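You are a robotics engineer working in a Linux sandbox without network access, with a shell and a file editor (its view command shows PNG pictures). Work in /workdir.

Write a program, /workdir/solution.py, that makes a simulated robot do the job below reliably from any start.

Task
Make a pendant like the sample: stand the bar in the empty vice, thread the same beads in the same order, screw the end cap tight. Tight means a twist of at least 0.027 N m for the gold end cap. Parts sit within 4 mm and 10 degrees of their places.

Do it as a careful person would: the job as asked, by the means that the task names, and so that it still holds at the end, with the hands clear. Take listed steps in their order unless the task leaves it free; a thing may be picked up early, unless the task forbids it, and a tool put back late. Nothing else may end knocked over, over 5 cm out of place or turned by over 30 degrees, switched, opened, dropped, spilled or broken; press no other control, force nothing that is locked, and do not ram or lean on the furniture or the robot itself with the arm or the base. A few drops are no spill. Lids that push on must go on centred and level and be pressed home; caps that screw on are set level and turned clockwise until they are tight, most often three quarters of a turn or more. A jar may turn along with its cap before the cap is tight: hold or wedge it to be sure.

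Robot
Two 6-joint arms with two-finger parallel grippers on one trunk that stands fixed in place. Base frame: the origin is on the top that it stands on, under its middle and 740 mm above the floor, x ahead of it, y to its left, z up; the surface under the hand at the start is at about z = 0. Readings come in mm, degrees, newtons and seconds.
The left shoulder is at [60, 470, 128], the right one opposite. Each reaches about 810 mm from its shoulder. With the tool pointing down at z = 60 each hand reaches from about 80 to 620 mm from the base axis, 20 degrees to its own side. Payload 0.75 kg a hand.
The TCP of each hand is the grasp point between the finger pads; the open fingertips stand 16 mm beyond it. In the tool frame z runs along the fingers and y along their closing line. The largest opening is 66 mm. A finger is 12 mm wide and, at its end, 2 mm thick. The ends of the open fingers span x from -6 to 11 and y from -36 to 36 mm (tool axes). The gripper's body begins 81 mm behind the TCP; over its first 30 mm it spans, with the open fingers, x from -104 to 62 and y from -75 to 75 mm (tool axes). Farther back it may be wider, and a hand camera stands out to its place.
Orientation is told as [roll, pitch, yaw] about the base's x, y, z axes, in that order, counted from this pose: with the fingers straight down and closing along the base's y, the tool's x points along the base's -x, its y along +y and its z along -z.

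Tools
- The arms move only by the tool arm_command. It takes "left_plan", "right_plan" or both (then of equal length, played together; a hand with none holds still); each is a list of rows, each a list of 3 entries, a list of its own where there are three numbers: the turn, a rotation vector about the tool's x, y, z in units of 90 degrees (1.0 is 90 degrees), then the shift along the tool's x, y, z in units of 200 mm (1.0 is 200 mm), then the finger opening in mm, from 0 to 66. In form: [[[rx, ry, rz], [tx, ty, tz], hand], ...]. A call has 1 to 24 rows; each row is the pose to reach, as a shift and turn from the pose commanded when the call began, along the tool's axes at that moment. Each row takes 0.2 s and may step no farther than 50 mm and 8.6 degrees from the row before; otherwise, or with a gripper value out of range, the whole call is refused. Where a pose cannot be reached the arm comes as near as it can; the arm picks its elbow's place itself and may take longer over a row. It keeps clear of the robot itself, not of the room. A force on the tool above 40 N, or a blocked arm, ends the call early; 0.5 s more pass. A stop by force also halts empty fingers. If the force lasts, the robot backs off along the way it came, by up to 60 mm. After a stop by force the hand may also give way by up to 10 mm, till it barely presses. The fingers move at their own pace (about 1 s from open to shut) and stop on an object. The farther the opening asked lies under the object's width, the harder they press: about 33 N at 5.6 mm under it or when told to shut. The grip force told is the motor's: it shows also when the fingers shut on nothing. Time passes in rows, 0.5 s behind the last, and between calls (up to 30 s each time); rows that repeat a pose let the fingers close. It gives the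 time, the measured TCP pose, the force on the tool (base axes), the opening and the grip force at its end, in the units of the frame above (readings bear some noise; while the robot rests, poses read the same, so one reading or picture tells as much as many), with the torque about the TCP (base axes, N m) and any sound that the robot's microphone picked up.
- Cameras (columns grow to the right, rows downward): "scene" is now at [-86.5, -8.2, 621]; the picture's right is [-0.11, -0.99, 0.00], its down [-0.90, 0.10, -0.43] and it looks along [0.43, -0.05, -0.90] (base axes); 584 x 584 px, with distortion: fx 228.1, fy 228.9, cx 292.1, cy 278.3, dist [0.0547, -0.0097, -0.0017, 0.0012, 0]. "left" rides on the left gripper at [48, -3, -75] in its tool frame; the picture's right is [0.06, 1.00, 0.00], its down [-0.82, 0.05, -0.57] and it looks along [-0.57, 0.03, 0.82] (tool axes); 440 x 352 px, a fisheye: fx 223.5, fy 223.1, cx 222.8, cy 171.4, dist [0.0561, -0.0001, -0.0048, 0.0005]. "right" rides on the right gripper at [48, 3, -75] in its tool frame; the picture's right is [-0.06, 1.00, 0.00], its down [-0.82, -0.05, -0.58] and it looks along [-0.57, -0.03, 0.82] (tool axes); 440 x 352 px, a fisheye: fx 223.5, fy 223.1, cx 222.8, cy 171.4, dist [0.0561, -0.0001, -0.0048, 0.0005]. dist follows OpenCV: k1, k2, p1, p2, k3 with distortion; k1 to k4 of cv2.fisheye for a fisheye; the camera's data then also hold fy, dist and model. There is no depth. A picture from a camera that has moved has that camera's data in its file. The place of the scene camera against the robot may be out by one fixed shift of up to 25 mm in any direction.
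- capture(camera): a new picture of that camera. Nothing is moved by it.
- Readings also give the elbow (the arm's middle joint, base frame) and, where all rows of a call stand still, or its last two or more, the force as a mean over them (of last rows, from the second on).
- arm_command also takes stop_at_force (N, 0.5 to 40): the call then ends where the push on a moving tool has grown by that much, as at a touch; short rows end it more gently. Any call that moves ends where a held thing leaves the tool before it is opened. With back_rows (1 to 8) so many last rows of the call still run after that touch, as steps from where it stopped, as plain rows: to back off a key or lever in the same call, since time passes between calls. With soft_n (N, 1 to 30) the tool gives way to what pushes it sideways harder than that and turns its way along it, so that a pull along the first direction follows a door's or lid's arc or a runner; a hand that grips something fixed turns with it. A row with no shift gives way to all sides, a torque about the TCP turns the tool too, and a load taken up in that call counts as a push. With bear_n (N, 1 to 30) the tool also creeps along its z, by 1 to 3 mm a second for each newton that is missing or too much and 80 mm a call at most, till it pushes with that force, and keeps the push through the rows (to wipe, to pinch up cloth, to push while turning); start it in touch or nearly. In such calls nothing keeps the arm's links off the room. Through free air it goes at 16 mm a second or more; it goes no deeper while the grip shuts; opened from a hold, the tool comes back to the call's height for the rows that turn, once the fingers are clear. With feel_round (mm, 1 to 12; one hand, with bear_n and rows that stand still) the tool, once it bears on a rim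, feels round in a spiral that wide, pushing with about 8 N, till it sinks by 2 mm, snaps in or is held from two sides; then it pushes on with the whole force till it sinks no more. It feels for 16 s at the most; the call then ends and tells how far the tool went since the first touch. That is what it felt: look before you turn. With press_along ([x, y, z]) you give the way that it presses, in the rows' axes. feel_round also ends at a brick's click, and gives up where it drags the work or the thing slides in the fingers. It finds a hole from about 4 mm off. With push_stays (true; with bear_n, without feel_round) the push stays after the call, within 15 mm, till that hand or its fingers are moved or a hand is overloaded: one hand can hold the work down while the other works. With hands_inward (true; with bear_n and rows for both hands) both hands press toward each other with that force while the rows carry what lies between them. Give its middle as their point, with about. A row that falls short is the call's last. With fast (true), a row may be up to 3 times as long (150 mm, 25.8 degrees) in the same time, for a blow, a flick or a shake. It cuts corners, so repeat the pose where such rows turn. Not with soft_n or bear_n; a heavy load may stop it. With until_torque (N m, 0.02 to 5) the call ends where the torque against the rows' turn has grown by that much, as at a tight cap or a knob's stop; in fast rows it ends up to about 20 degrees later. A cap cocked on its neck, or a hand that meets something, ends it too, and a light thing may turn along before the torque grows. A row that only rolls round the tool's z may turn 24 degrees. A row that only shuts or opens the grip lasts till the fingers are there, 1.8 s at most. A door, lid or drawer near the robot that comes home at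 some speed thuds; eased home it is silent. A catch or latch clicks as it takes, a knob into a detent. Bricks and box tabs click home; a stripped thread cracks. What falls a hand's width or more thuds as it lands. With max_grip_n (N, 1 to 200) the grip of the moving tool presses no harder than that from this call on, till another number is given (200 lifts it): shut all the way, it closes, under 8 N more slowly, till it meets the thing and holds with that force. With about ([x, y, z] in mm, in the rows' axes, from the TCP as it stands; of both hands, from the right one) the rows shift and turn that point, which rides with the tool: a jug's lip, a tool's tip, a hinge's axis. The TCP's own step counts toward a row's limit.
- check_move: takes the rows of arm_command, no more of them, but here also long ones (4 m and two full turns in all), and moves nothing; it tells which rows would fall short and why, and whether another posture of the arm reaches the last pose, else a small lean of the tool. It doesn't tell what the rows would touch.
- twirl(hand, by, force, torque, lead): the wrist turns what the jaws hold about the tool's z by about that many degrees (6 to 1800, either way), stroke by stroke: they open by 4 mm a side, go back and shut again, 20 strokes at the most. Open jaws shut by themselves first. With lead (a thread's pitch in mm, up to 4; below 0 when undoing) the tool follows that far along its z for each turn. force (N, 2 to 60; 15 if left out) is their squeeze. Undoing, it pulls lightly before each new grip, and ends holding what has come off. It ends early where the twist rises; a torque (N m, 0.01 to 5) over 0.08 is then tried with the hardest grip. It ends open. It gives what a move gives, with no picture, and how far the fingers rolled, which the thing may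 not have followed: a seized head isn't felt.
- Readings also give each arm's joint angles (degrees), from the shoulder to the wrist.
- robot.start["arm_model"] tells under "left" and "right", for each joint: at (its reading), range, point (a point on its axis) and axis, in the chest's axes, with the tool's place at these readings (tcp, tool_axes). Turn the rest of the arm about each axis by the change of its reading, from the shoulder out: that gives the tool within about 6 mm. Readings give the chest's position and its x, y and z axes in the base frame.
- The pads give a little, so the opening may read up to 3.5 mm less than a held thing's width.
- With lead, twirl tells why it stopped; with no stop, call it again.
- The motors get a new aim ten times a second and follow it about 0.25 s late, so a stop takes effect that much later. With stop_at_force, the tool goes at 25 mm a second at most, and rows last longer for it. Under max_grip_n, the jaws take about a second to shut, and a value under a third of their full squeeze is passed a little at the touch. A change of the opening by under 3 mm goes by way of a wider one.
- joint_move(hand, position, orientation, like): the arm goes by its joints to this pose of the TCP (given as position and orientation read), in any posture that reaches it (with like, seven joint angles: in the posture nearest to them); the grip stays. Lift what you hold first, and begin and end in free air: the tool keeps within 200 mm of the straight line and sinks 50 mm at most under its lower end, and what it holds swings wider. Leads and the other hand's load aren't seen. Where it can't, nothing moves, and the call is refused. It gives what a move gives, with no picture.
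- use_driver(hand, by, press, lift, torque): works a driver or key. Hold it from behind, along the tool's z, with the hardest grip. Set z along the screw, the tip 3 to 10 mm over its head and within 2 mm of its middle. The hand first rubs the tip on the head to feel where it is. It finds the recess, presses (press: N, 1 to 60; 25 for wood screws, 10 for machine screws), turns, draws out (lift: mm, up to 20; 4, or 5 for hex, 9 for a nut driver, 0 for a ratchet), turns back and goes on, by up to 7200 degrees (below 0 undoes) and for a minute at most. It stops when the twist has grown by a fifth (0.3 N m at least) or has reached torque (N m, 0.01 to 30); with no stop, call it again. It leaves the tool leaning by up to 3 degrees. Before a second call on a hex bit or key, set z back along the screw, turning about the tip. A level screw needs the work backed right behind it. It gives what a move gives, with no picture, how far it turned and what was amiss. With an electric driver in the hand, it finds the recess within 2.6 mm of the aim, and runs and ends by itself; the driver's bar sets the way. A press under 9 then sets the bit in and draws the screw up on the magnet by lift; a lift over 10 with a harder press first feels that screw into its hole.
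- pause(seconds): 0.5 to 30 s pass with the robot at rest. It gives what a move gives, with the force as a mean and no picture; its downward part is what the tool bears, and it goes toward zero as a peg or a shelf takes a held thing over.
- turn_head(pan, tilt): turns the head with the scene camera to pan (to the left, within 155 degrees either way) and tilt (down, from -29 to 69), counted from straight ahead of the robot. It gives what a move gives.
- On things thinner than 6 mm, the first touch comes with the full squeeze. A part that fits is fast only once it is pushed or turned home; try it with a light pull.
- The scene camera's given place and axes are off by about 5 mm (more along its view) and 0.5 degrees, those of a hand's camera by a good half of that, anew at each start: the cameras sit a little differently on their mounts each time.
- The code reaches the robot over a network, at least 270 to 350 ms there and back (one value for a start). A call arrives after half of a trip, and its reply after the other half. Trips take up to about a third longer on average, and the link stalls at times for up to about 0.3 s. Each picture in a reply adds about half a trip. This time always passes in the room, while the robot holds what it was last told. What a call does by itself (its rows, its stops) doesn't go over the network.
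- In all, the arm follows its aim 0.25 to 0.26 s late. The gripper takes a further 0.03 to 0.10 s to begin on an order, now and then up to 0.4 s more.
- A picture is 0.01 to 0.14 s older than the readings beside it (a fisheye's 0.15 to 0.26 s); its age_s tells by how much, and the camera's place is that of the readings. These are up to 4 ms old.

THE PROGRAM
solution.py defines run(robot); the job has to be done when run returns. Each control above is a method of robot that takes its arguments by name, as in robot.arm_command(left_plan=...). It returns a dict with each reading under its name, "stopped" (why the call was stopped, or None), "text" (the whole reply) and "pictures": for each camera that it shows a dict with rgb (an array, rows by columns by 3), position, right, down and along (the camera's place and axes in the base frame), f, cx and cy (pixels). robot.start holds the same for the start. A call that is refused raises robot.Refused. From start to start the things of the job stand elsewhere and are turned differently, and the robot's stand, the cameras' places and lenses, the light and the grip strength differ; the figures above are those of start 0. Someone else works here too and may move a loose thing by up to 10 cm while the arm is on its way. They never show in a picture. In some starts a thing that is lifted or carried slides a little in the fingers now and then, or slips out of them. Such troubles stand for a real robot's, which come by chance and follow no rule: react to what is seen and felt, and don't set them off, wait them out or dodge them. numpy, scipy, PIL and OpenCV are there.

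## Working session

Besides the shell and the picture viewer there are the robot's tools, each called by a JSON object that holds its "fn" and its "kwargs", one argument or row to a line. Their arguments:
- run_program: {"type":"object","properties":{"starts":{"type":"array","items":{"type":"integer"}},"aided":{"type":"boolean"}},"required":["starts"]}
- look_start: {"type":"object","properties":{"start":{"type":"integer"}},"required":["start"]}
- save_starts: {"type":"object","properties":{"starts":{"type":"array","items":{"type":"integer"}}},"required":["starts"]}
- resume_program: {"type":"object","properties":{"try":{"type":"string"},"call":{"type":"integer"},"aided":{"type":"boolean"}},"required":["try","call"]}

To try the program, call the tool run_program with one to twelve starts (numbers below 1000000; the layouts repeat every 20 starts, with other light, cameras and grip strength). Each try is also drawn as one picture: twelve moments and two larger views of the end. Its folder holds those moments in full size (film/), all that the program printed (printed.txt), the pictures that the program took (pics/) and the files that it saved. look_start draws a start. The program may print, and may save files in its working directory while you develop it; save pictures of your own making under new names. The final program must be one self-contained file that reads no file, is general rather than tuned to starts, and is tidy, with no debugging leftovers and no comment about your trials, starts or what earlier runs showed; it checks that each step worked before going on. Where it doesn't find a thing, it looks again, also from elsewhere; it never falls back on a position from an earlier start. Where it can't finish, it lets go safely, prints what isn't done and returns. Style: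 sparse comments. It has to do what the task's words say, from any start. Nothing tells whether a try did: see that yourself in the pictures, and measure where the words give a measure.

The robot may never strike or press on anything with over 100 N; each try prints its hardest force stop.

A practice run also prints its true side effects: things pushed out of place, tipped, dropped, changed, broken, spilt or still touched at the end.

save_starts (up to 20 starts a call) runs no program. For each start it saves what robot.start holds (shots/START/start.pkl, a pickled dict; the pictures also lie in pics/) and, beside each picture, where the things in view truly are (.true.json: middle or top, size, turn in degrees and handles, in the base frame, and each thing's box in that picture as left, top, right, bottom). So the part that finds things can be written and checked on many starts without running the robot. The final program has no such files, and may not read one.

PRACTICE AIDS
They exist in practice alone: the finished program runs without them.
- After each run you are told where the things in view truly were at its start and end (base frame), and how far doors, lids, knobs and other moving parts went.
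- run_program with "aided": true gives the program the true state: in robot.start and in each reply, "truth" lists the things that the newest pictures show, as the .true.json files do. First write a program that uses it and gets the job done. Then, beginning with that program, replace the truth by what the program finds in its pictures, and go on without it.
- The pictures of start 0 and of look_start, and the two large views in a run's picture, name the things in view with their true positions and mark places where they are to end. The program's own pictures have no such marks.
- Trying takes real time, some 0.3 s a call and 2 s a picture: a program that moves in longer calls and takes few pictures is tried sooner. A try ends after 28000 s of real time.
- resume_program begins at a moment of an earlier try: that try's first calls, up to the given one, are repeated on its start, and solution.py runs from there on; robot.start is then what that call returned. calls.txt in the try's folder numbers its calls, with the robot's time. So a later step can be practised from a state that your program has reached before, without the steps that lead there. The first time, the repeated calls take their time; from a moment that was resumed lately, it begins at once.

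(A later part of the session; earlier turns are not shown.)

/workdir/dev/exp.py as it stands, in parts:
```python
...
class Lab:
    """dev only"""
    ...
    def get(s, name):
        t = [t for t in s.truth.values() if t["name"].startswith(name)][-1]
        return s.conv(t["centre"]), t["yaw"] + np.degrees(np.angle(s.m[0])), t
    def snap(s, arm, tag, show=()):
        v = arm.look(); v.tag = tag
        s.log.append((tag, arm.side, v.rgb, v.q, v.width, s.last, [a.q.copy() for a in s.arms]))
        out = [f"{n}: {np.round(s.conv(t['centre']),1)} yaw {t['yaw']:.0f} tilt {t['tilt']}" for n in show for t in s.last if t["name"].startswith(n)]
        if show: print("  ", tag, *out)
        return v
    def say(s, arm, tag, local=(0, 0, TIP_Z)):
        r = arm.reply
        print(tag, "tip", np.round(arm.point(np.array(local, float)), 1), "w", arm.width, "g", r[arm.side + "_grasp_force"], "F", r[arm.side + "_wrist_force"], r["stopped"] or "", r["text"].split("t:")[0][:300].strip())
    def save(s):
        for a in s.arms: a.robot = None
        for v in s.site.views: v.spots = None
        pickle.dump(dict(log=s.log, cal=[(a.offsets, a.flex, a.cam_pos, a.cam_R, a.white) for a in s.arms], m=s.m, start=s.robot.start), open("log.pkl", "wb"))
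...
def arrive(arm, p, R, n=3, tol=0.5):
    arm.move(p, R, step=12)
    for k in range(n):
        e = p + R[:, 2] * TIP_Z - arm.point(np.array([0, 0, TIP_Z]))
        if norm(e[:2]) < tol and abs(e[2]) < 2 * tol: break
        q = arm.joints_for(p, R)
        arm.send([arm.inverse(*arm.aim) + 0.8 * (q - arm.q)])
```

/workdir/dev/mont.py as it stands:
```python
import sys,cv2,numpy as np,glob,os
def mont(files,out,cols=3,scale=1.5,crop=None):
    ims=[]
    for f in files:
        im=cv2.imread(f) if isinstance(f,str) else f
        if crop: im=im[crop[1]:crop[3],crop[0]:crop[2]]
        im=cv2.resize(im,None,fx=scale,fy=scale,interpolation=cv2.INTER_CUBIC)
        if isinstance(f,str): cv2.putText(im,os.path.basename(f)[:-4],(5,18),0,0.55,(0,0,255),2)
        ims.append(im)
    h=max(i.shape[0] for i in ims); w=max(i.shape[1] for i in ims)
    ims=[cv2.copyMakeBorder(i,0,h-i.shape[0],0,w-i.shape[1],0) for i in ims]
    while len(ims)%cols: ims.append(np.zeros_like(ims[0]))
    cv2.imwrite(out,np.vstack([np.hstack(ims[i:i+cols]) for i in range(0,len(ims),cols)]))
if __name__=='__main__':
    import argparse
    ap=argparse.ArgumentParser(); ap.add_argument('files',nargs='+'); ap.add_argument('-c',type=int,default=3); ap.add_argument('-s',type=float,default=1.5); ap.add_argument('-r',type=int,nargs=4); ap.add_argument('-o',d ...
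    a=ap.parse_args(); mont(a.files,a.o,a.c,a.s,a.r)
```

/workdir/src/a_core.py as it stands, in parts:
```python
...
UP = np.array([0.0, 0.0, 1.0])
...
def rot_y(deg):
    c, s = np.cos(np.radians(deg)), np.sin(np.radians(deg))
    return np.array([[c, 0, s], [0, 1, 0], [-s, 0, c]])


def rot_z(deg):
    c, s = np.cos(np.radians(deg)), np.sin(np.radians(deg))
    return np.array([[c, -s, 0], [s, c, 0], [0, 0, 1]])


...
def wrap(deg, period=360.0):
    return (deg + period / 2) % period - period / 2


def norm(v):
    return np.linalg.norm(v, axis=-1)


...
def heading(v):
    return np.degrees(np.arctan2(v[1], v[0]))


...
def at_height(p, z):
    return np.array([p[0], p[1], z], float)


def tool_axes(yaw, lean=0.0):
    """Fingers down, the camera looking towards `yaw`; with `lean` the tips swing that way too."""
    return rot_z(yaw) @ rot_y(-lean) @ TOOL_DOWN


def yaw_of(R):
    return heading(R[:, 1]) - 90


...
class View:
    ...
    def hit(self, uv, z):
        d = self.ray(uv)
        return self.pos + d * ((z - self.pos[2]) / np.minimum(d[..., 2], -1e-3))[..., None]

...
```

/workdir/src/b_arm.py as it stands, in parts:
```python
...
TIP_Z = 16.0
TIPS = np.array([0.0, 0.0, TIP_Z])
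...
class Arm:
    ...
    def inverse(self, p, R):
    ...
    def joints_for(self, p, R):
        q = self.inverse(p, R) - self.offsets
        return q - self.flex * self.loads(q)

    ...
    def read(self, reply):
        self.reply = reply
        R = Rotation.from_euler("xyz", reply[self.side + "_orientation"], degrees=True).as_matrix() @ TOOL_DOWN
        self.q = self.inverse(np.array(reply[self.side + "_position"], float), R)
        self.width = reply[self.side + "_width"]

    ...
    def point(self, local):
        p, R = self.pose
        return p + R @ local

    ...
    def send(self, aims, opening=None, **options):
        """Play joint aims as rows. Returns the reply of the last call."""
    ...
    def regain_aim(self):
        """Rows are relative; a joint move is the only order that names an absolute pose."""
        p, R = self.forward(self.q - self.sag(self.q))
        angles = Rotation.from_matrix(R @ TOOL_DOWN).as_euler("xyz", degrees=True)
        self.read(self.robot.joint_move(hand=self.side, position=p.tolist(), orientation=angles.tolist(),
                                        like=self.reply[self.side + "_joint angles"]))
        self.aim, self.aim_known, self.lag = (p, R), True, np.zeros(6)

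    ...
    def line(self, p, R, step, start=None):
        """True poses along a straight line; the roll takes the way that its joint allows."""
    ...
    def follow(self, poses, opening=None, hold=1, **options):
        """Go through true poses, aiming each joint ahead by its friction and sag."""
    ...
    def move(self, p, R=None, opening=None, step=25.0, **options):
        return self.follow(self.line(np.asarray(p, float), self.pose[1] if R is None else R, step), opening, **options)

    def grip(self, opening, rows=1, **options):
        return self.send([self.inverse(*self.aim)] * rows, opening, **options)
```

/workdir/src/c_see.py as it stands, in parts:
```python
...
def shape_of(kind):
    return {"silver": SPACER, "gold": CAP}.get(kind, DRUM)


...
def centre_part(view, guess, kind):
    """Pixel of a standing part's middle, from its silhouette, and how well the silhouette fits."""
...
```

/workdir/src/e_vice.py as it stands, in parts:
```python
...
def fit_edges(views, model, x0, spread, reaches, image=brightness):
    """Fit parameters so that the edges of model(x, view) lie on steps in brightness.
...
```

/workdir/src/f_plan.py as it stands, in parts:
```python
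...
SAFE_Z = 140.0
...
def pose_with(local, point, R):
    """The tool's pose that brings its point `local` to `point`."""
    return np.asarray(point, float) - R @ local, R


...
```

```bash
cd /workdir && cat src/e_vice.py src/f_plan.py dev/exp.py tmp/main.py dev/off.py dev/show.py dev/mk.sh
```

```text
# ---------------------------------------------------------------- the vice and the bar

VICE_RADIUS, VICE_FOOT, VICE_TOP = 30.0, 6.0, 24.0
VICE_BLOCK, SLOT = np.array([36.0, 28.0]), np.array([17.0, 4.0])
HOLDER, HOLDER_TOP = np.array([36.3, 24.3]), 26.0


def brightness(view):
    return (view.rgb.astype(np.float32).mean(2) / 255) ** 1.5


def blueness(view):
    return (view.rgb[..., 2].astype(np.float32) / 255) ** 1.5


def fit_edges(views, model, x0, spread, reaches, image=brightness):
    """Fit parameters so that the edges of model(x, view) lie on steps in brightness.

    The model gives points, tangents, the sign of each step (0: either) and a weight (0: hidden).
    Reaches are in mm. Returns the parameters and the share of the points that met an edge.
    """
    x0 = np.array(x0, float)
    x, share = x0.copy(), 0.0
    pictures = [cv2.GaussianBlur(image(view), (0, 0), 0.5) for view in views]
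    for reach in reaches:
        sights, visible = [], 0
        for view, picture in zip(views, pictures):
            points, tangents, signs, weight = model(x, view)
            uv, normal = outline_of(view, points, tangents)
            pixels = max(1.5, reach * view.px_per_mm(points[0]))
            weight = weight * view.inside(uv, 3) * np.all(
                [sample(free_pixels(view), uv + k * normal) > 0.9 for k in (-2, 2)], axis=0)
            offset, strength = find_edges(picture, uv, normal, pixels, signs)
            use = (weight > 0) & (strength > 0.03)
            visible += (weight > 0).sum()
            sights.append((view, use, (uv + normal * offset[:, None])[use], normal[use], weight[use]))
        weights = np.concatenate([s[-1] for s in sights])
        if len(weights) < len(x) + 6:
            return x, 0.0

        def gaps(y):
            return np.concatenate([((view.project(model(y, view)[0][use]) - target) * normal).sum(1)
                                   for view, use, target, normal, _ in sights])

        def misfit(y):
            d = gaps(y) / max(0.3, reach / 6)
            return np.r_[weights * d / (1 + d * d / 2) ** 0.45, 2 * (y - x0) / spread]

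        x = least_squares(misfit, x, x_scale=np.minimum(spread, 1.0), max_nfev=10, ftol=1e-3).x
        share = (np.abs(gaps(x)) < 0.7).sum() / visible
    return x, share


def rectangle(size, z, counts):
    """Points and anticlockwise tangents on a level rectangle."""
    corners = np.array([[1, 1, 0], [-1, 1, 0], [-1, -1, 0], [1, -1, 0]]) * np.r_[size / 2, 0] + UP * z
    sides = [along_edges([(corners[k], corners[(k + 1) % 4])], counts[k % 2]) for k in range(4)]
    return [np.concatenate(part) for part in zip(*sides)]


def vice_axes(x):
    return from_rotvec([x[4], x[5], 0]) @ rot_z(x[3])


def vice_edges(x, view):
    """x: the slot's middle on the block's top, its heading, and the vice's tilt about x and y."""
    R = vice_axes(x)
    eye = R.T @ (view.pos - x[:3]) + UP * VICE_TOP
    t = np.radians(np.arange(0, 360, 9))
    out = np.c_[np.cos(t), np.sin(t), 0 * t]
    far = out @ eye < VICE_RADIUS
    rim = out * VICE_RADIUS + UP * VICE_FOOT * far[:, None]
    past = rim + (eye - rim) * ((np.linspace(VICE_FOOT, VICE_TOP, 5)[:, None] - rim[:, 2]) / (eye - rim)[:, 2])[..., None]
    hidden = (np.abs(past[..., :2]) < VICE_BLOCK / 2 + 1.5).all(-1).any(0)
    top, slot = rectangle(VICE_BLOCK, VICE_TOP, (8, 7)), rectangle(SLOT, VICE_TOP, (7, 2))
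    points, tangents = np.r_[rim, top[0], slot[0]], np.r_[np.cross(UP, out), top[1], slot[1]]
    signs = np.r_[np.full(len(rim), -1), np.zeros(len(top[0])), np.full(len(slot[0]), -1)]
    weight = np.r_[0.6 * ~hidden, np.ones(len(top[0]) + len(slot[0]))]
    return x[:3] + (points - UP * VICE_TOP) @ R.T, tangents @ R.T, signs, weight


def holder_edges(x, view):
    """x: the middle of the holder's top and its heading."""
    R = rot_z(x[3])
    eye = R.T @ (view.pos - x[:3])
    points, tangents = rectangle(HOLDER, 0.0, (9, 6))
    near = (np.cross(tangents, UP) * (eye - points)).sum(1) > 0
    points = points - UP * near[:, None] * (HOLDER_TOP - BOARD_Z)
    return x[:3] + points @ R.T, tangents @ R.T, np.full(len(points), -1), np.ones(len(points))


# ---------------------------------------------------------------- room for the hand

SAFE_Z = 140.0
HAND_BOXES = np.array([[[-32, -77, -200], [32, 77, -79]], [[28, -22, -130], [68, 22, -62]],
                       [[-106, -27, -200], [-30, 27, -79]]], float)


def pose_with(local, point, R):
    """The tool's pose that brings its point `local` to `point`."""
    return np.asarray(point, float) - R @ local, R


def hand_gap(pose, opening, points):
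    """Roughly how far the nearest of the points is from the hand, or the hand's body from the table."""
    p, R = pose
    local = (points - p) @ R
    x, back, out = local[:, 0], TIP_Z - local[:, 2], np.abs(local[:, 1]) - opening / 2
    gaps = [np.max([-back, 0.98 * (x - 8.6 - 0.21 * back), 0.92 * (-1.1 - 0.42 * back - x), -out - opening / 2,
                    0.9 * (out - 2 - 0.49 * back), out - 30, back - 100, np.abs(x) - 32], axis=0).min()]
    for low, high in HAND_BOXES:
        gaps.append(np.maximum(low - local, local - high).max(1).min())
        gaps.append(p[2] + np.minimum(low * R[2], high * R[2]).sum() - BOARD_Z)
    return min(gaps)


def column(point, radius, low, high):
    t = np.linspace(0, 2 * np.pi, int(6 + 1.5 * radius), endpoint=False)
    rim = np.c_[np.cos(t), np.sin(t), 0 * t] * radius
    return np.concatenate([at_height(point, z) + rim for z in np.arange(high, low - 0.1, -8.0)])


import pickle
class Lab:
    """dev only"""
    def __init__(s, robot):
        s.robot = robot; s.log = []
        s.arms = [Arm(robot, x) for x in ("left", "right")]
        s.truth = {}
        cap = robot.capture
        class R:
            def __getattr__(_, n): return getattr(robot, n)
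            def capture(_, **k):
                r = cap(**k); s.last = r.get("truth", [])
                for t in s.last: s.truth[(t["name"], tuple(np.round(np.array(t["centre"]) / 30)) if "spacer" in t["name"] else 0)] = t
                return r
        for a in s.arms: a.robot = R(); a.regain_aim()
        s.site = Site(s.arms); s.site.look_round(SURVEY); s.site.survey()
        s.arms[1].move(*mirrored(s.arms[1], *PARK), step=40)
        C = np.array([t["centre"] for t in s.truth.values() if t["name"].endswith("bead")])
        P = np.array([p.middle for p in s.site.parts if p.kind != "gold"][:7])
        Q = C[[norm(C - p).argmin() for p in P]]
        a, b = Q[:, 0] + 1j * Q[:, 1], P[:, 0] + 1j * P[:, 1]
        s.m = np.linalg.lstsq(np.c_[a, np.ones(len(a))], b, rcond=None)[0]
    def conv(s, c):
        z = (c[0] + 1j * c[1]) * s.m[0] + s.m[1]
        return np.array([z.real, z.imag, c[2]])
    def get(s, name):
        t = [t for t in s.truth.values() if t["name"].startswith(name)][-1]
        return s.conv(t["centre"]), t["yaw"] + np.degrees(np.angle(s.m[0])), t
    def snap(s, arm, tag, show=()):
        v = arm.look(); v.tag = tag
        s.log.append((tag, arm.side, v.rgb, v.q, v.width, s.last, [a.q.copy() for a in s.arms]))
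        out = [f"{n}: {np.round(s.conv(t['centre']),1)} yaw {t['yaw']:.0f} tilt {t['tilt']}" for n in show for t in s.last if t["name"].startswith(n)]
        if show: print("  ", tag, *out)
        return v
    def say(s, arm, tag, local=(0, 0, TIP_Z)):
        r = arm.reply
        print(tag, "tip", np.round(arm.point(np.array(local, float)), 1), "w", arm.width, "g", r[arm.side + "_grasp_force"], "F", r[arm.side + "_wrist_force"], r["stopped"] or "", r["text"].split("t:")[0][:300].strip())
    def save(s):
        for a in s.arms: a.robot = None
        for v in s.site.views: v.spots = None
        pickle.dump(dict(log=s.log, cal=[(a.offsets, a.flex, a.cam_pos, a.cam_R, a.white) for a in s.arms], m=s.m, start=s.robot.start), open("log.pkl", "wb"))
def at(point, R, local):
    return np.asarray(point, float) - R @ np.asarray(local, float), R
def arrive(arm, p, R, n=3, tol=0.5):
    arm.move(p, R, step=12)
    for k in range(n):
        e = p + R[:, 2] * TIP_Z - arm.point(np.array([0, 0, TIP_Z]))
        if norm(e[:2]) < tol and abs(e[2]) < 2 * tol: break
        q = arm.joints_for(p, R)
        arm.send([arm.inverse(*arm.aim) + 0.8 * (q - arm.q)])
def over(A, p, R, opening=None, z=SAFE_Z):
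    p0, R0 = A.pose; t0 = p0 + R0 @ TIPS; t1 = p + R @ TIPS
    a = pose_with(TIPS, at_height(t0, max(z, t0[2])), R0); b = pose_with(TIPS, at_height(t1, max(z, t1[2])), R)
    A.follow(A.line(*a, 12) + A.line(*b, 25, start=a), opening, hold=0)
    A.move(p, R, step=12)
def vice_fit(v, x0, loose=False):
    return fit_edges([v], vice_edges, x0, np.array([5, 5, 1.0, 5, .05, .05]), (5, 2.5, 1.2, 1.2))
def run(robot):
    L = Lab(robot); site = L.site
    try:
        vice, vyaw, _ = L.get("bead vice")
        A = min(L.arms, key=lambda a: norm(a.shoulder - vice)); O = [a for a in L.arms if a is not A][0]
        H = np.r_[site.holder[:2], 26, site.holder_yaw]
        near = sorted(site.views, key=lambda v: norm(v.pos - site.holder))[:7]
        H, sh = fit_edges(near, holder_edges, H, np.array([5, 5, .1, 15]), (6, 3, 1.5), blueness)
        q0 = heading(H[:3] - A.shoulder); y0 = q0 + wrap(H[3] - q0, 180)
        R = tool_axes(y0); G = np.array([3.5, 0, TIP_Z]); gz = 35.0
        over(A, *pose_with(G, at_height(H, 115), R), opening=24)
        A.move(*pose_with(G, at_height(H, 62), R), step=8)
        v = L.snap(A, "holder"); H2, sh = fit_edges([v], holder_edges, H, np.array([5, 5, 1, 3]), (5, 2.5, 1.2), blueness); print("holder", H2 - H, sh); H = H2
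        arrive(A, *pose_with(G, H[:3] + UP * (gz - 26), R)); L.say(A, "at", G)
        v = L.snap(A, "at")
        A.grip(0); L.say(A, "shut", G); L.snap(A, "shut", ["pendant"])
        p, R = A.pose; foot = R.T @ (H[:3] - 12 * UP - p); foot[1] = 0; print("foot in hand", foot)
        hand = R.T @ rot_z(y0)   # bar axes in the tool
        A.move(p + UP * 25, R, step=3); L.snap(A, "lift", ["pendant"])
        V = np.r_[vice[:2], vice[2] + 12, vyaw, 0, 0]
        q0 = heading(vice - A.shoulder); y1 = q0 + wrap(vyaw - q0, 180)
        def bar_pose(local, tilt, corner=8.0):
            B = rot_z(y1) @ rot_y(tilt); Rt = B @ hand.T
            return pose_with(foot + hand @ [corner, 0, 0], V[:3] + rot_z(y1) @ local, Rt)
        over(A, *bar_pose([4, 0, 25], 8), z=165)
        V0 = V.copy()
        for trial, off in enumerate([0, 1.8, -1.8, 0]):
            A.move(*bar_pose([4, 0, 14], 8), step=5)
            v = L.snap(A, f"hover{trial}", ["pendant", "bead vice"]); V, sh = vice_fit(v, V); print("vice", V - V0, sh)
            y1 = y1 + wrap(V[3] - y1, 180)
            arrive(A, *bar_pose([4, off, 3], 8)); C = foot + hand @ [8, 0, 0]
            def rep(tag):
                print(tag, np.round(rot_z(y1).T @ (A.point(C) - V[:3]), 1), A.reply[A.side + "_wrist_force"], A.reply["stopped"] or "", [l for l in A.reply["text"].split("\n") if "sound" in l or "heard" in l])
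            rep("above")
            A.follow([bar_pose([4, off, z], 8) for z in (2, 1, 0, -1, -2, -3)]); rep("touch"); L.snap(A, f"touch{trial}", ["pendant"])
            A.follow([bar_pose([4, off + y, -3], 8) for y in (.6, 1.2, 1.8, 2.4, 1.8, 1.2, .6, 0, -.6, -1.2, -1.8, -2.4, -1.8, -1.2, -.6, 0)]); rep("sweep"); L.snap(A, f"sweep{trial}", ["pendant", "bead vice"])
            A.follow([bar_pose([x, off, -4], 8) for x in np.arange(4.5, 10.1, .5)]); rep("slide"); L.snap(A, f"slide{trial}", ["pendant", "bead vice"])
            A.follow([bar_pose([9.5, off, -4 - 4 * t], 8) for t in np.linspace(0, 1, 5)] + [bar_pose([9.5, off, -8 - 3 * t], 8 - 8 * t) for t in np.linspace(0, 1, 9)]); rep("upright")
            A.follow([bar_pose([9.5, off, z], 0) for z in (-12, -13, -14, -15, -16)]); rep("home"); L.snap(A, f"home{trial}", ["pendant", "bead vice"])
            if trial < 3:
                p, R = A.pose; A.move(p + UP * 25, R, step=2); L.snap(A, f"out{trial}", ["pendant", "bead vice"])
        A.grip(24); L.snap(A, "open", ["pendant", "bead vice"])
        p, R = A.pose; A.move(p + UP * 90, R, step=8); L.snap(A, "clear", ["pendant", "bead vice"])
    finally:
        L.save()
import sys,pickle,glob,numpy as np,cv2
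sys.path.insert(0,'/workdir/dev')
np.set_printoptions(precision=2,suppress=True,linewidth=200)
for f in sorted(glob.glob('/workdir/src/*.py')): exec(compile(open(f).read(),f,'exec'))
from mont import mont
class FakeRobot:
    def __init__(s,start): s.start=start
def arms_of(st):
    r=FakeRobot(pickle.load(open(f'/workdir/shots/{st}/start.pkl','rb'))); return {s:Arm(r,s) for s in ('left','right')},r
from truth import truth_of
def survey_of(st):
    d=glob.glob(f'/workdir/runs/0[01][90]_start{st}')[0]
    start,log,last=pickle.load(open(d+'/log.pkl','rb'))
    r=FakeRobot(start); arms={s:Arm(r,s) for s in ('left','right')}
    views=[]; T={}
    for side,reply,pic,truth in log:
        arms[side].read(reply); views.append(arms[side].view_of(pic))
        for t in truth: T[(t['name'],tuple(t['centre']))]=t
    return arms,views,list(T.values())
def lab_of(run):
    D=pickle.load(open(f'/workdir/runs/{run}/log.pkl','rb'))
    r=FakeRobot(D['start']); arms={s:Arm(r,s) for s in ('left','right')}
    for a,c in zip(arms.values(),D['cal']): a.offsets,a.flex,a.cam_pos,a.cam_R,a.white=c
    views=[]
    for tag,side,rgb,q,w,truth,qs in D['log']:
        v=View(D['start']['pictures'][side]); v.rgb=rgb; v.arm,v.q,v.width,v.tag,v.truth=arms[side],q,w,tag,truth
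        views.append(arms[side].place_view(v))
    def conv(c):
        z=(c[0]+1j*c[1])*D['m'][0]+D['m'][1]; return np.array([z.real,z.imag,c[2]])
    return arms,views,conv
def overlay(v,uvs,centre,half=50,s=4,cols=((0,0,255),(0,255,0),(255,0,0),(0,255,255),(255,0,255)),text=None):
    c=np.round(centre).astype(int); pad=cv2.copyMakeBorder(np.ascontiguousarray(v.rgb[...,::-1]),300,300,300,300,0)
    c=np.clip(c,-200,600)
    im=cv2.resize(pad[c[1]+300-half:c[1]+300+half,c[0]+300-half:c[0]+300+half],None,fx=s,fy=s,interpolation=cv2.INTER_CUBIC)
    for uv,col in zip(uvs,cols*5):
        for p in np.reshape(uv,(-1,2)):
            if np.isfinite(p).all(): cv2.circle(im,tuple(np.round((p-c+half+.5)*s-.5).astype(int).tolist()),1,col,-1)
    if text: cv2.putText(im,text,(3,14),0,.45,(0,0,255),1,cv2.LINE_AA)
    return im
import sys,pickle,cv2,numpy as np,argparse
sys.path.insert(0,'/workdir/dev')
from mont import mont
ap=argparse.ArgumentParser(); ap.add_argument('run'); ap.add_argument('-t',nargs='*'); ap.add_argument('-a'); ap.add_argument('-c',type=int,default=4); ap.add_argument('-s',type=float,default=1); ap.add_argument('-r',type=int,nargs=4); ap.add_argument('-i',type=int,nargs=2)
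a=ap.parse_args()
log=pickle.load(open(f'/workdir/runs/{a.run}/log.pkl','rb'))['log']
ims=[]
for k,e in enumerate(log):
    if a.t and not any(t in e[0] for t in a.t): continue
    if a.a and e[1]!=a.a: continue
    if a.i and not a.i[0]<=k<a.i[1]: continue
    im=np.ascontiguousarray(e[2][...,::-1])
    if a.r: im=im[a.r[1]:a.r[3],a.r[0]:a.r[2]]
    im=cv2.resize(im,None,fx=a.s,fy=a.s,interpolation=cv2.INTER_CUBIC)
    cv2.putText(im,f'{k} {e[0]} {e[1][0]}',(4,16),0,.55,(0,0,255),2); ims.append(im)
mont(ims,'/workdir/tmp/m.png',a.c,1)
#!/bin/bash
cd /workdir; cat src/*.py dev/exp.py tmp/main.py > solution.py
```

View /workdir/tmp/layouts.png

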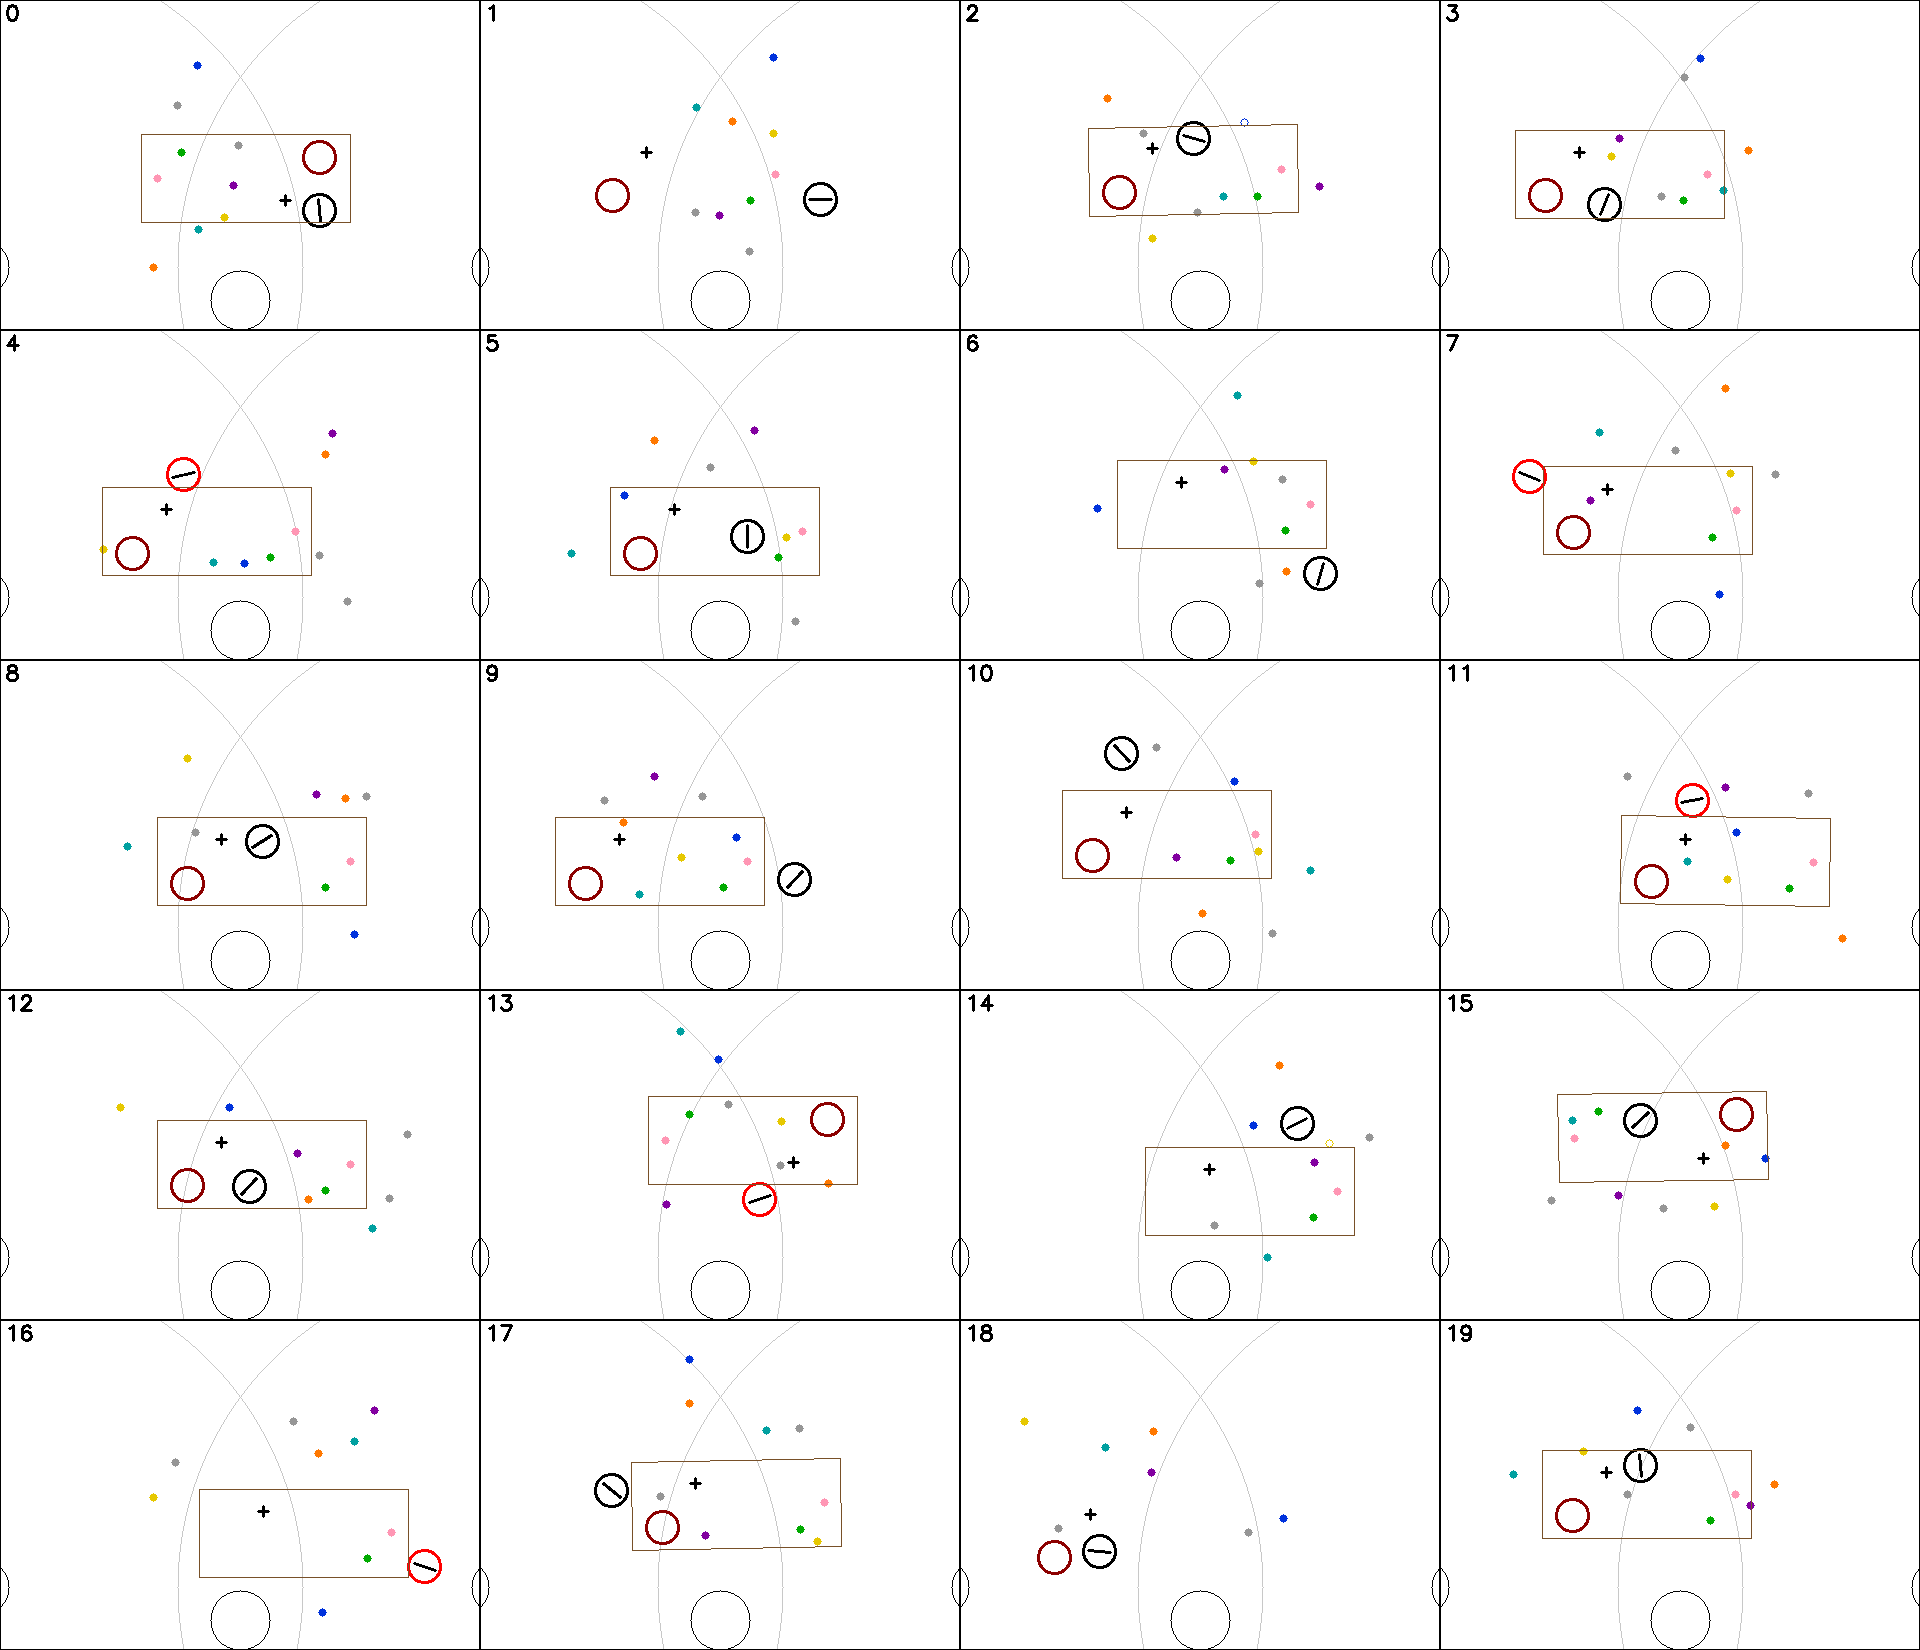

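```bash
cd /workdir && cp tmp/main.py tmp/main_bar.py && python3 - <<'E'
s=open('dev/exp.py').read()
i=s.index('def arrive')
s=s[:i]+'''def arrive(arm, p, R, n=8, tol=0.35, local=TIPS, say=False):
    arm.move(p, R, step=12)
    out = []
    for k in range(n + 1):
        e = p + R @ local - arm.point(local); out.append(np.round(e, 1).tolist())
        if (norm(e[:2]) < tol and abs(e[2]) < 2 * tol) or k == n: break
        q = arm.joints_for(p, R)
        arm.send([arm.inverse(*arm.aim) + 0.8 * (q - arm.q)])
    if say: print("   arrive", out)
def over(A, p, R, opening=None, z=SAFE_Z):
    p0, R0 = A.pose; t0 = p0 + R0 @ TIPS; t1 = p + R @ TIPS
    a = pose_with(TIPS, at_height(t0, max(z, t0[2])), R0); b = pose_with(TIPS, at_height(t1, max(z, t1[2])), R)
    A.follow(A.line(*a, 12) + A.line(*b, 25, start=a), opening, hold=0)
    A.move(p, R, step=12)
def vice_fit(v, x0, loose=False):
    return fit_edges([v], vice_edges, x0, np.array([5, 5, 1.0, 5, .05, .05]), (5, 2.5, 1.2, 1.2))
def do_bar(L):
    site = L.site
    vice, vyaw, _ = L.get("bead vice")
    A = min(L.arms, key=lambda a: norm(a.shoulder - vice))
    H = np.r_[site.holder[:2], 26, site.holder_yaw]
    near = sorted(site.views, key=lambda v: norm(v.pos - site.holder))[:7]
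    H, sh = fit_edges(near, holder_edges, H, np.array([5, 5, .1, 15]), (6, 3, 1.5), blueness)
    q0 = heading(H[:3] - A.shoulder); y0 = q0 + wrap(H[3] - q0, 180)
    R = tool_axes(y0); G = np.array([3.5, 0, TIP_Z]); gz = 35.0
    over(A, *pose_with(G, at_height(H, 115), R), opening=24)
    A.move(*pose_with(G, at_height(H, 62), R), step=8)
    v = L.snap(A, "holder"); H, sh = fit_edges([v], holder_edges, H, np.array([5, 5, 1, 3]), (5, 2.5, 1.2), blueness)
    arrive(A, *pose_with(G, H[:3] + UP * (gz - 26), R))
    A.grip(0)
    p, R = A.pose; foot = R.T @ (H[:3] - 12 * UP - p); foot[1] = 0
    hand = R.T @ rot_z(y0)
    A.move(p + UP * 25, R, step=3)
    V = np.r_[vice[:2], vice[2] + 12, vyaw, 0, 0]
    q0 = heading(vice - A.shoulder); y1 = q0 + wrap(vyaw - q0, 180)
    def bar_pose(local, tilt, corner=8.0):
        B = rot_z(y1) @ rot_y(tilt); Rt = B @ hand.T
        return pose_with(foot + hand @ [corner, 0, 0], V[:3] + rot_z(y1) @ local, Rt)
    over(A, *bar_pose([4, 0, 25], 8), z=165)
    A.move(*bar_pose([4, 0, 14], 8), step=5)
    v = L.snap(A, "hover"); V, sh = vice_fit(v, V)
    y1 = y1 + wrap(V[3] - y1, 180); off = 0
    arrive(A, *bar_pose([4, off, 3], 8))
    A.follow([bar_pose([4, off, z], 8) for z in (2, 1, 0, -1, -2, -3)])
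    A.follow([bar_pose([4, off + y, -3], 8) for y in (.6, 1.2, 1.8, 2.4, 1.8, 1.2, .6, 0, -.6, -1.2, -1.8, -2.4, -1.8, -1.2, -.6, 0)])
    A.follow([bar_pose([x, off, -4], 8) for x in np.arange(4.5, 10.1, .5)])
    A.follow([bar_pose([9.5, off, -4 - 4 * t], 8) for t in np.linspace(0, 1, 5)] + [bar_pose([9.5, off, -8 - 3 * t], 8 - 8 * t) for t in np.linspace(0, 1, 9)])
    A.follow([bar_pose([9.5, off, z], 0) for z in (-12, -13, -14, -15, -16)])
    A.grip(24)
    p, R = A.pose; A.move(p + UP * 25, R, step=8); v = L.snap(A, "clear", ["pendant", "bead vice"]); V, sh = vice_fit(v, V)
    A.move(p + UP * 90, R, step=8); A.regain_aim()
    return A, V
def do_pick(L, A, part, gx=1.5, up=2.0):
    level = L.site.board.level(part.middle); r, h = shape_of(part.kind)
    R = tool_axes(heading(part.middle - A.shoulder)); G = np.array([gx, 0, TIP_Z])
    over(A, *pose_with(G, at_height(part.middle, level + 30), R), opening=30)
    v = L.snap(A, "over " + part.kind); m = at_height(part.middle, level + h / 2)
    uv, sh = centre_part(v, m, part.kind); m2 = v.hit(uv, m[2]); print("seen", m2 - m, sh)
    arrive(A, *pose_with(G, at_height(m2, level + up), R), say=True); L.snap(A, "at")
    A.grip(0); L.say(A, "shut", G)
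    p, R = A.pose; foot = R.T @ (at_height(m2, level) - p); foot[1] = 0; axis = R.T @ UP
    A.move(p + UP * 20, R, step=5); v = L.snap(A, "lifted"); p, R = v.tool
    uv, sh = centre_part(v, p + R @ (foot + axis * h / 2), part.kind)
    m = R.T @ (v.hit(uv, (p + R @ (foot + axis * h / 2))[2]) - p) - axis * h / 2
    print("foot", foot, "seen", m, sh, "axis", axis)
    return m, axis
'''
open('dev/exp.py','w').write(s)
E
cat > tmp/main.py <<'E'
def run(robot):
    L = Lab(robot); site = L.site
    try:
        A, V = do_bar(L)
        tip = V[:3] + 73 * UP
        R = tool_axes(heading(tip - A.shoulder))
        for d, h in [((0, 0, 0), 10), ((-25, 0, 0), 5), ((0, 20, 0), 10), ((0, -20, 0), 10)]:
            A.move(*pose_with(TIPS, tip + rot_z(yaw_of(R)) @ d + UP * h, R), opening=40, hold=2); L.snap(A, "rod", ["pendant"])
        part = [p for p in site.parts if p.kind == "purple"][0]
        foot, axis = do_pick(L, A, part)
        over(A, *pose_with(foot, tip + UP * 25, R))
        v = L.snap(A, "above"); V2, sh = vice_fit(v, V); print("vice", V2 - V, sh); V = V2; tip = V[:3] + 73 * UP
        print("V", V.tolist(), "foot", foot.tolist())
        Y = rot_z(yaw_of(R))
        for k, off in enumerate([(0, 0), (1, 0), (-1, 0), (0, 1), (0, -1), (2, 0), (-2, 0), (0, 2), (0, -2)]):
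            def pose(z): return pose_with(foot, tip + Y @ [off[0], off[1], z], R)
            def rep(tag): print(k, off, tag, np.round(Y.T @ (A.point(foot) - tip), 1), A.reply[A.side + "_wrist_force"], A.reply["stopped"] or "")
            A.move(*pose(25), step=5); L.snap(A, f"high{k}")
            arrive(A, *pose(2.5), local=foot, say=True); rep("hover"); L.snap(A, f"hover{k}")
            A.follow([pose(z) for z in (1.5, .5, -.5, -1.5)]); rep("touch")
            A.follow([pose(z) for z in (-2.5, -3.5, -4.5, -5.5)]); rep("press"); L.snap(A, f"press{k}", ["pendant", "bead vice"])
    finally:
        L.save()
E
sed -i 's/^import pickle/import pickle\nnp.set_printoptions(precision=2, suppress=True, linewidth=200)/' dev/exp.py; dev/mk.sh
```

```text
(no output)
```

{"fn": "run_program", "kwargs": {
  "starts": [8],
  "aided": true
}}

```text
start 8: the program ran to its end; ended at 330 s after 228 calls; force stops 0; side effects: pendant bead2 is still touched; picture: runs/015_start8/film.png
truly, at the start (base frame, mm): bead vice middle [215.0, -40.0, 24.0], turned 124.0 degrees; pendant bar middle [219.0, 33.0, 57.0], turned -180.0 degrees; silver spacer bead middle [297.0, -230.0, 4.0], turned 172.0 degrees; teal drum bead middle [207.0, 204.0, 6.0], turned 20.0 degrees; purple drum bead middle [301.0, -139.0, 6.0], turned 25.0 degrees; orange drum bead middle [294.0, -191.0, 6.0], turned -133.0 degrees; blue drum bead middle [46.0, -209.0, 6.0], turned 120.0 degrees; silver spacer bead middle [232.0, 81.0, 16.0], turned -39.0 degrees; gold end cap middle [367.0, 95.0, 6.0], turned 170.0 degrees; beading board middle [179.0, -40.0, 13.0], turned 90.0 degrees; sample pendant middle [140.0, 95.0, 64.0], turned 90.0 degrees; green drum bead middle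 [131.0, -156.0, 18.0], turned 90.0 degrees; pink drum bead middle [179.0, -200.0, 18.0], turned 90.0 degrees
truly, at the end (base frame, mm): bead vice middle [215.0, -39.0, 24.0], turned 124.0 degrees; pendant bar middle [214.0, -39.0, 65.0], turned -56.0 degrees; silver spacer bead middle [297.0, -230.0, 4.0], turned 172.0 degrees; teal drum bead middle [207.0, 204.0, 6.0], turned 20.0 degrees; purple drum bead middle [219.0, -37.0, 113.0], turned 47.0 degrees; orange drum bead middle [294.0, -191.0, 6.0], turned -133.0 degrees; blue drum bead middle [46.0, -209.0, 6.0], turned 120.0 degrees; silver spacer bead middle [232.0, 81.0, 16.0], turned -38.0 degrees; gold end cap middle [367.0, 95.0, 6.0], turned 170.0 degrees; beading board middle [179.0, -40.0, 13.0], turned 90.0 degrees; sample pendant middle [140.0, 95.0, 64.0], turned 90.0 degrees; green drum bead middle [131.0, -156.0, 18.0], turned 90.0 degrees; pink drum bead middle [179.0, -200.0, 18.0], turned 90.0 degrees
.0], [1.0, -0.4, -2.6], [0.8, -0.5, -2.1], [1.0, 0.1, -0.7], [-0.1, 0.8, -0.6], [1.5, 1.2, 2.2], [1.4, 0.9, 2.3], [-0.5, -0.1, 2.2], [-0.6, 0.1, 2.1]]
3 (0, 1) hover [0.1 0.4 0.4] [-0.8, -3.4, -3.1] 
3 (0, 1) touch [-0.1  1.5 -2.3] [2.5, 6.0, 2.6] 
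3 (0, 1) press [ 0.1  1.5 -6.1] [-0.9, 0.9, 2.5] 
   press3 pendant: [222.7 -38.6  66. ] yaw -56 tilt 0 bead vice: [222.7 -38.6  24. ] yaw 124 tilt 0
   arrive [[-0.4, -1.5, -4.3], [-0.1, -0.4, -2.2], [0.4, 0.5, -0.3], [0.4, 0.5, 0.4], [0.4, 0.7, 0.7], [1.0, 1.1, 2.0], [1.0, 1.4, 1.1], [0.5, -0.1, 0.3], [-0.2, -2.3, 0.3]]
4 (0, -1) hover [ 2.2 -0.4  2.2] [-0.3, -0.2, -0.1] 
4 (0, -1) touch [ 0.8 -0.8  0.5] [1.2, 2.9, 2.4] 
4 (0, -1) press [ 3.9 -0.5  0.2] [2.5, 4.4, 11.3] 
   press4 pendant: [222.7 -37.6  65. ] yaw -56 tilt 2 bead vice: [222.7 -38.6  24. ] yaw 124 tilt 0
   arrive [[0.1, -1.1, 0.3], [0.2, -1.1, 0.6], [0.4, -0.8, 2.2], [0.7, -0.1, 2.1], [1.1, 1.3, 2.3], [1.8, 2.3, 1.9], [1.5, 0.0, 1.7], [0.8, 0.9, 1.6], [0.0, 0.7, 0.4]]
5 (2, 0) hover [ 1.4 -0.2  2.1] [0.0, -1.0, -2.9] 
5 (2, 0) touch [3.  0.2 0.4] [2.8, 4.7, 4.4] 
5 (2, 0) press [5.8 0.1 0.4] [3.1, 5.6, 11.6] 
   press5 pendant: [221.7 -38.6  65. ] yaw -56 tilt 1 bead vice: [222.7 -38.6  24. ] yaw 124 tilt 0
   arrive [[1.2, -1.5, 0.5], [1.2, -1.3, 0.9], [0.1, -1.3, 2.1], [0.4, -0.1, 2.2], [0.6, 0.5, 2.2], [0.3, 0.6, 2.2], [0.1, 0.5, 2.0], [-0.5, 0.9, 1.7], [-0.4, 1.3, 1.2]]
6 (-2, 0) hover [-3.1 -0.9  1.3] [1.1, 5.3, -1.4] 
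6 (-2, 0) touch [-0.8  0.4  0.4] [-0.3, -0.7, 6.0] 
6 (-2, 0) press [2.  0.4 0.4] [2.3, 6.5, 12.8] 
   press6 pendant: [221.7 -37.6  65. ] yaw -56 tilt 2 bead vice: [222.7 -38.6  24. ] yaw 124 tilt 0
   arrive [[1.0, -1.7, -2.4], [1.2, -0.8, 0.4], [0.5, -0.0, 0.7], [-0.2, 0.1, 1.6], [-0.3, 0.8, 1.7], [-0.2, 1.3, 1.8], [-0.2, 1.7, 1.6], [-0.1, 0.2, 1.8], [-0.7, 0.2, 1.6]]
7 (0, 2) hover [0.  1.2 0.9] [-0.4, -1.1, -0.8] 
7 (0, 2) touch [1.3 2.3 0.6] [0.2, 0.6, 1.7] 
7 (0, 2) press [3.1 2.4 0.4] [0.4, 1.8, 9.7] 
   press7 pendant: [221.7 -38.6  65. ] yaw -56 tilt 2 bead vice: [222.7 -38.6  24. ] yaw 124 tilt 0
   arrive [[-0.4, -1.2, -4.4], [0.1, -0.6, -2.6], [0.5, 0.5, 0.1], [0.7, 1.2, 1.9], [1.0, 2.2, 2.1], [0.3, -0.0, 1.7], [0.4, 0.1, 1.5], [0.2, -0.3, 0.1], [-0.2, -2.2, -0.0]]
8 (0, -2) hover [ 2.1 -1.4  2.5] [0.6, 3.1, 1.2] 
8 (0, -2) touch [ 0.5 -2.   0.5] [0.8, 0.9, 2.8] 
8 (0, -2) press [ 3.5 -2.1  0.5] [1.7, 1.9, 11.3] 
   press8 pendant: [221.7 -38.6  65. ] yaw -56 tilt 2 bead vice: [222.7 -38.6  24. ] yaw 124 tilt 0
```

```bash
cd /workdir && head -c 3500 runs/015_start8/printed.txt; python3 dev/show.py 015_start8 -i 3 15 -c 4 -s 1
```

```text
   clear pendant: [222.7 -38.6  66. ] yaw -56 tilt 0 bead vice: [222.7 -38.6  24. ] yaw 124 tilt 0
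   rod pendant: [222.7 -38.6  66. ] yaw -56 tilt 0
   rod pendant: [222.7 -38.6  66. ] yaw -56 tilt 0
   rod pendant: [222.7 -38.6  66. ] yaw -56 tilt 0
   rod pendant: [222.7 -38.6  66. ] yaw -56 tilt 0
seen [-0.56  0.72  0.  ] 1.0
   arrive [[0.1, 0.0, 0.3]]
shut tip [ 307.7 -138.6    0.6] w 12.5 g 32.6 F [-1.5, -3.0, 3.1]  
foot [ 0.07  0.   16.58] seen [ 1.28  0.7  16.59] 0.6 axis [ 0.01 -0.01 -1.  ]
vice [-0.48  0.11 -0.5  -0.13  0.    0.  ] 0.8977272727272727
V [222.9331916049902, -38.43717928288953, 35.18208565664491, 124.30253771559993, -0.00037759901486825376, 0.001608788974100675] foot [1.2837956768469978, 0.6994684207602202, 16.587367755572185]
   arrive [[-0.6, 0.7, 0.5], [0.7, 0.7, 1.6], [1.2, 2.7, 3.4], [0.4, -0.7, 2.9], [0.6, -0.2, 2.6], [1.0, -0.2, 2.4], [1.0, -0.8, 2.2], [0.9, -1.2, 0.3], [-0.3, -0.7, 0.1]]
0 (0, 0) hover [ 0.7 -0.   2.4] [2.7, 8.3, -1.2] 
0 (0, 0) touch [ 0.3 -0.5  0.6] [0.8, -1.5, 3.4] 
0 (0, 0) press [ 3.8 -0.1  0.2] [3.2, 5.7, 12.6] 
   press0 pendant: [222.7 -37.6  65. ] yaw -56 tilt 3 bead vice: [222.7 -38.6  24. ] yaw 124 tilt 0
   arrive [[0.7, -0.5, 0.6], [1.0, 0.1, 1.0], [1.0, 0.1, 1.1], [1.0, 0.8, 1.3], [0.3, 1.9, 1.9], [0.1, 0.3, 1.6], [-0.0, -0.4, 1.5], [-0.1, -0.5, 1.3], [-0.0, -0.2, 1.3]]
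1 (1, 0) hover [1.2 0.  1.2] [-0.3, -1.7, -2.7] 
1 (1, 0) touch [2.7 0.2 0.3] [3.1, 6.7, 4.6] 
1 (1, 0) press [3.4 0.5 0.5] [1.3, 3.1, 9.2] 
   press1 pendant: [222.7 -38.6  65. ] yaw -56 tilt 1 bead vice: [222.7 -38.6  24. ] yaw 124 tilt 0
   arrive [[0.6, -0.1, 1.4], [0.5, 0.3, 3.2], [1.4, 1.3, 3.3], [0.5, 0.1, 3.2], [1.0, 1.6, 2.9], [-0.0, -0.2, 2.7], [0.3, 0.3, 2.4], [0.2, 0.3, 0.4], [-0.8, -1.0, -1.1]]
2 (-1, 0) hover [ 0.2 -0.4  3.6] [1.4, 4.2, -2.6] 
2 (-1, 0) touch [-0.9 -0.2 -1.9] [0.5, 1.0, 2.8] 
2 (-1, 0) press [-1.2  0.1 -6.8] [1.3, 2.4, 3.8] 
   press2 pendant: [222.7 -38.6  66. ] yaw -56 tilt 0 bead vice: [222.7 -38.6  24. ] yaw 124 tilt 0
   arrive [[0.3, -1.9, -3.0], [1.0, -0.4, -2.6], [0.8, -0.5, -2.1], [1.0, 0.1, -0.7], [-0.1, 0.8, -0.6], [1.5, 1.2, 2.2], [1.4, 0.9, 2.3], [-0.5, -0.1, 2.2], [-0.6, 0.1, 2.1]]
3 (0, 1) hover [0.1 0.4 0.4] [-0.8, -3.4, -3.1] 
3 (0, 1) touch [-0.1  1.5 -2.3] [2.5, 6.0, 2.6] 
3 (0, 1) press [ 0.1  1.5 -6.1] [-0.9, 0.9, 2.5] 
   press3 pendant: [222.7 -38.6  66. ] yaw -56 tilt 0 bead vice: [222.7 -38.6  24. ] yaw 124 tilt 0
   arrive [[-0.4, -1.5, -4.3], [-0.1, -0.4, -2.2], [0.4, 0.5, -0.3], [0.4, 0.5, 0.4], [0.4, 0.7, 0.7], [1.0, 1.1, 2.0], [1.0, 1.4, 1.1], [0.5, -0.1, 0.3], [-0.2, -2.3, 0.3]]
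4 (0, -1) hover [ 2.2 -0.4  2.2] [-0.3, -0.2, -0.1] 
4 (0, -1) touch [ 0.8 -0.8  0.5] [1.2, 2.9, 2.4] 
4 (0, -1) press [ 3.9 -0.5  0.2] [2.5, 4.4, 11.3] 
   press4 pendant: [222.7 -37.6  65. ] yaw -56 tilt 2 bead vice: [222.7 -38.6  24. ] yaw 124 tilt 0
   arrive [[0.1, -1.1, 0.3], [0.2, -1.1, 0.6], [0.4, -0.8, 2.2], [0.7, -0.1, 2.1], [1.1, 1.3, 2.3], [1.8, 2.3, 1.9], [1.5, 0.0, 1.7], [0.8, 0.9, 1.6], [0.0, 0.7, 0.4]]
5 (2, 0) hover [ 1.4 -0.2  2.1] [0.0, -1.0, -2.9] 
5 (2, 0) touch [3.  0.2 0.4] [2.8, 4.7, 4.4] 
5 (2, 0) press [5.8 0.1 0.4] [3.1, 5.6, 11.6] 
   press5 pendant: [221.7 -38.6  65. ] yaw -56 tilt 1 bead vice: [222.7 -38.6  24. ] yaw 124 tilt 0
   arrive [[1.2, -1.5, 0.5], [1.2, -1.3, 0.9], [0.1, -1.3, 2.1], [0.4, -0.1, 2.2], [0.6, 0.5, 2.2], [0.3, 0.6, 2.2], [0.1, 0.5, 2.0], [-0.5, 0.9, 1.7], [-0.4, 1.3, 1.2]]
6 (-2, 0) hover [-3.1 -0.9  1.3] [1.1, 5.3, -1.4
```

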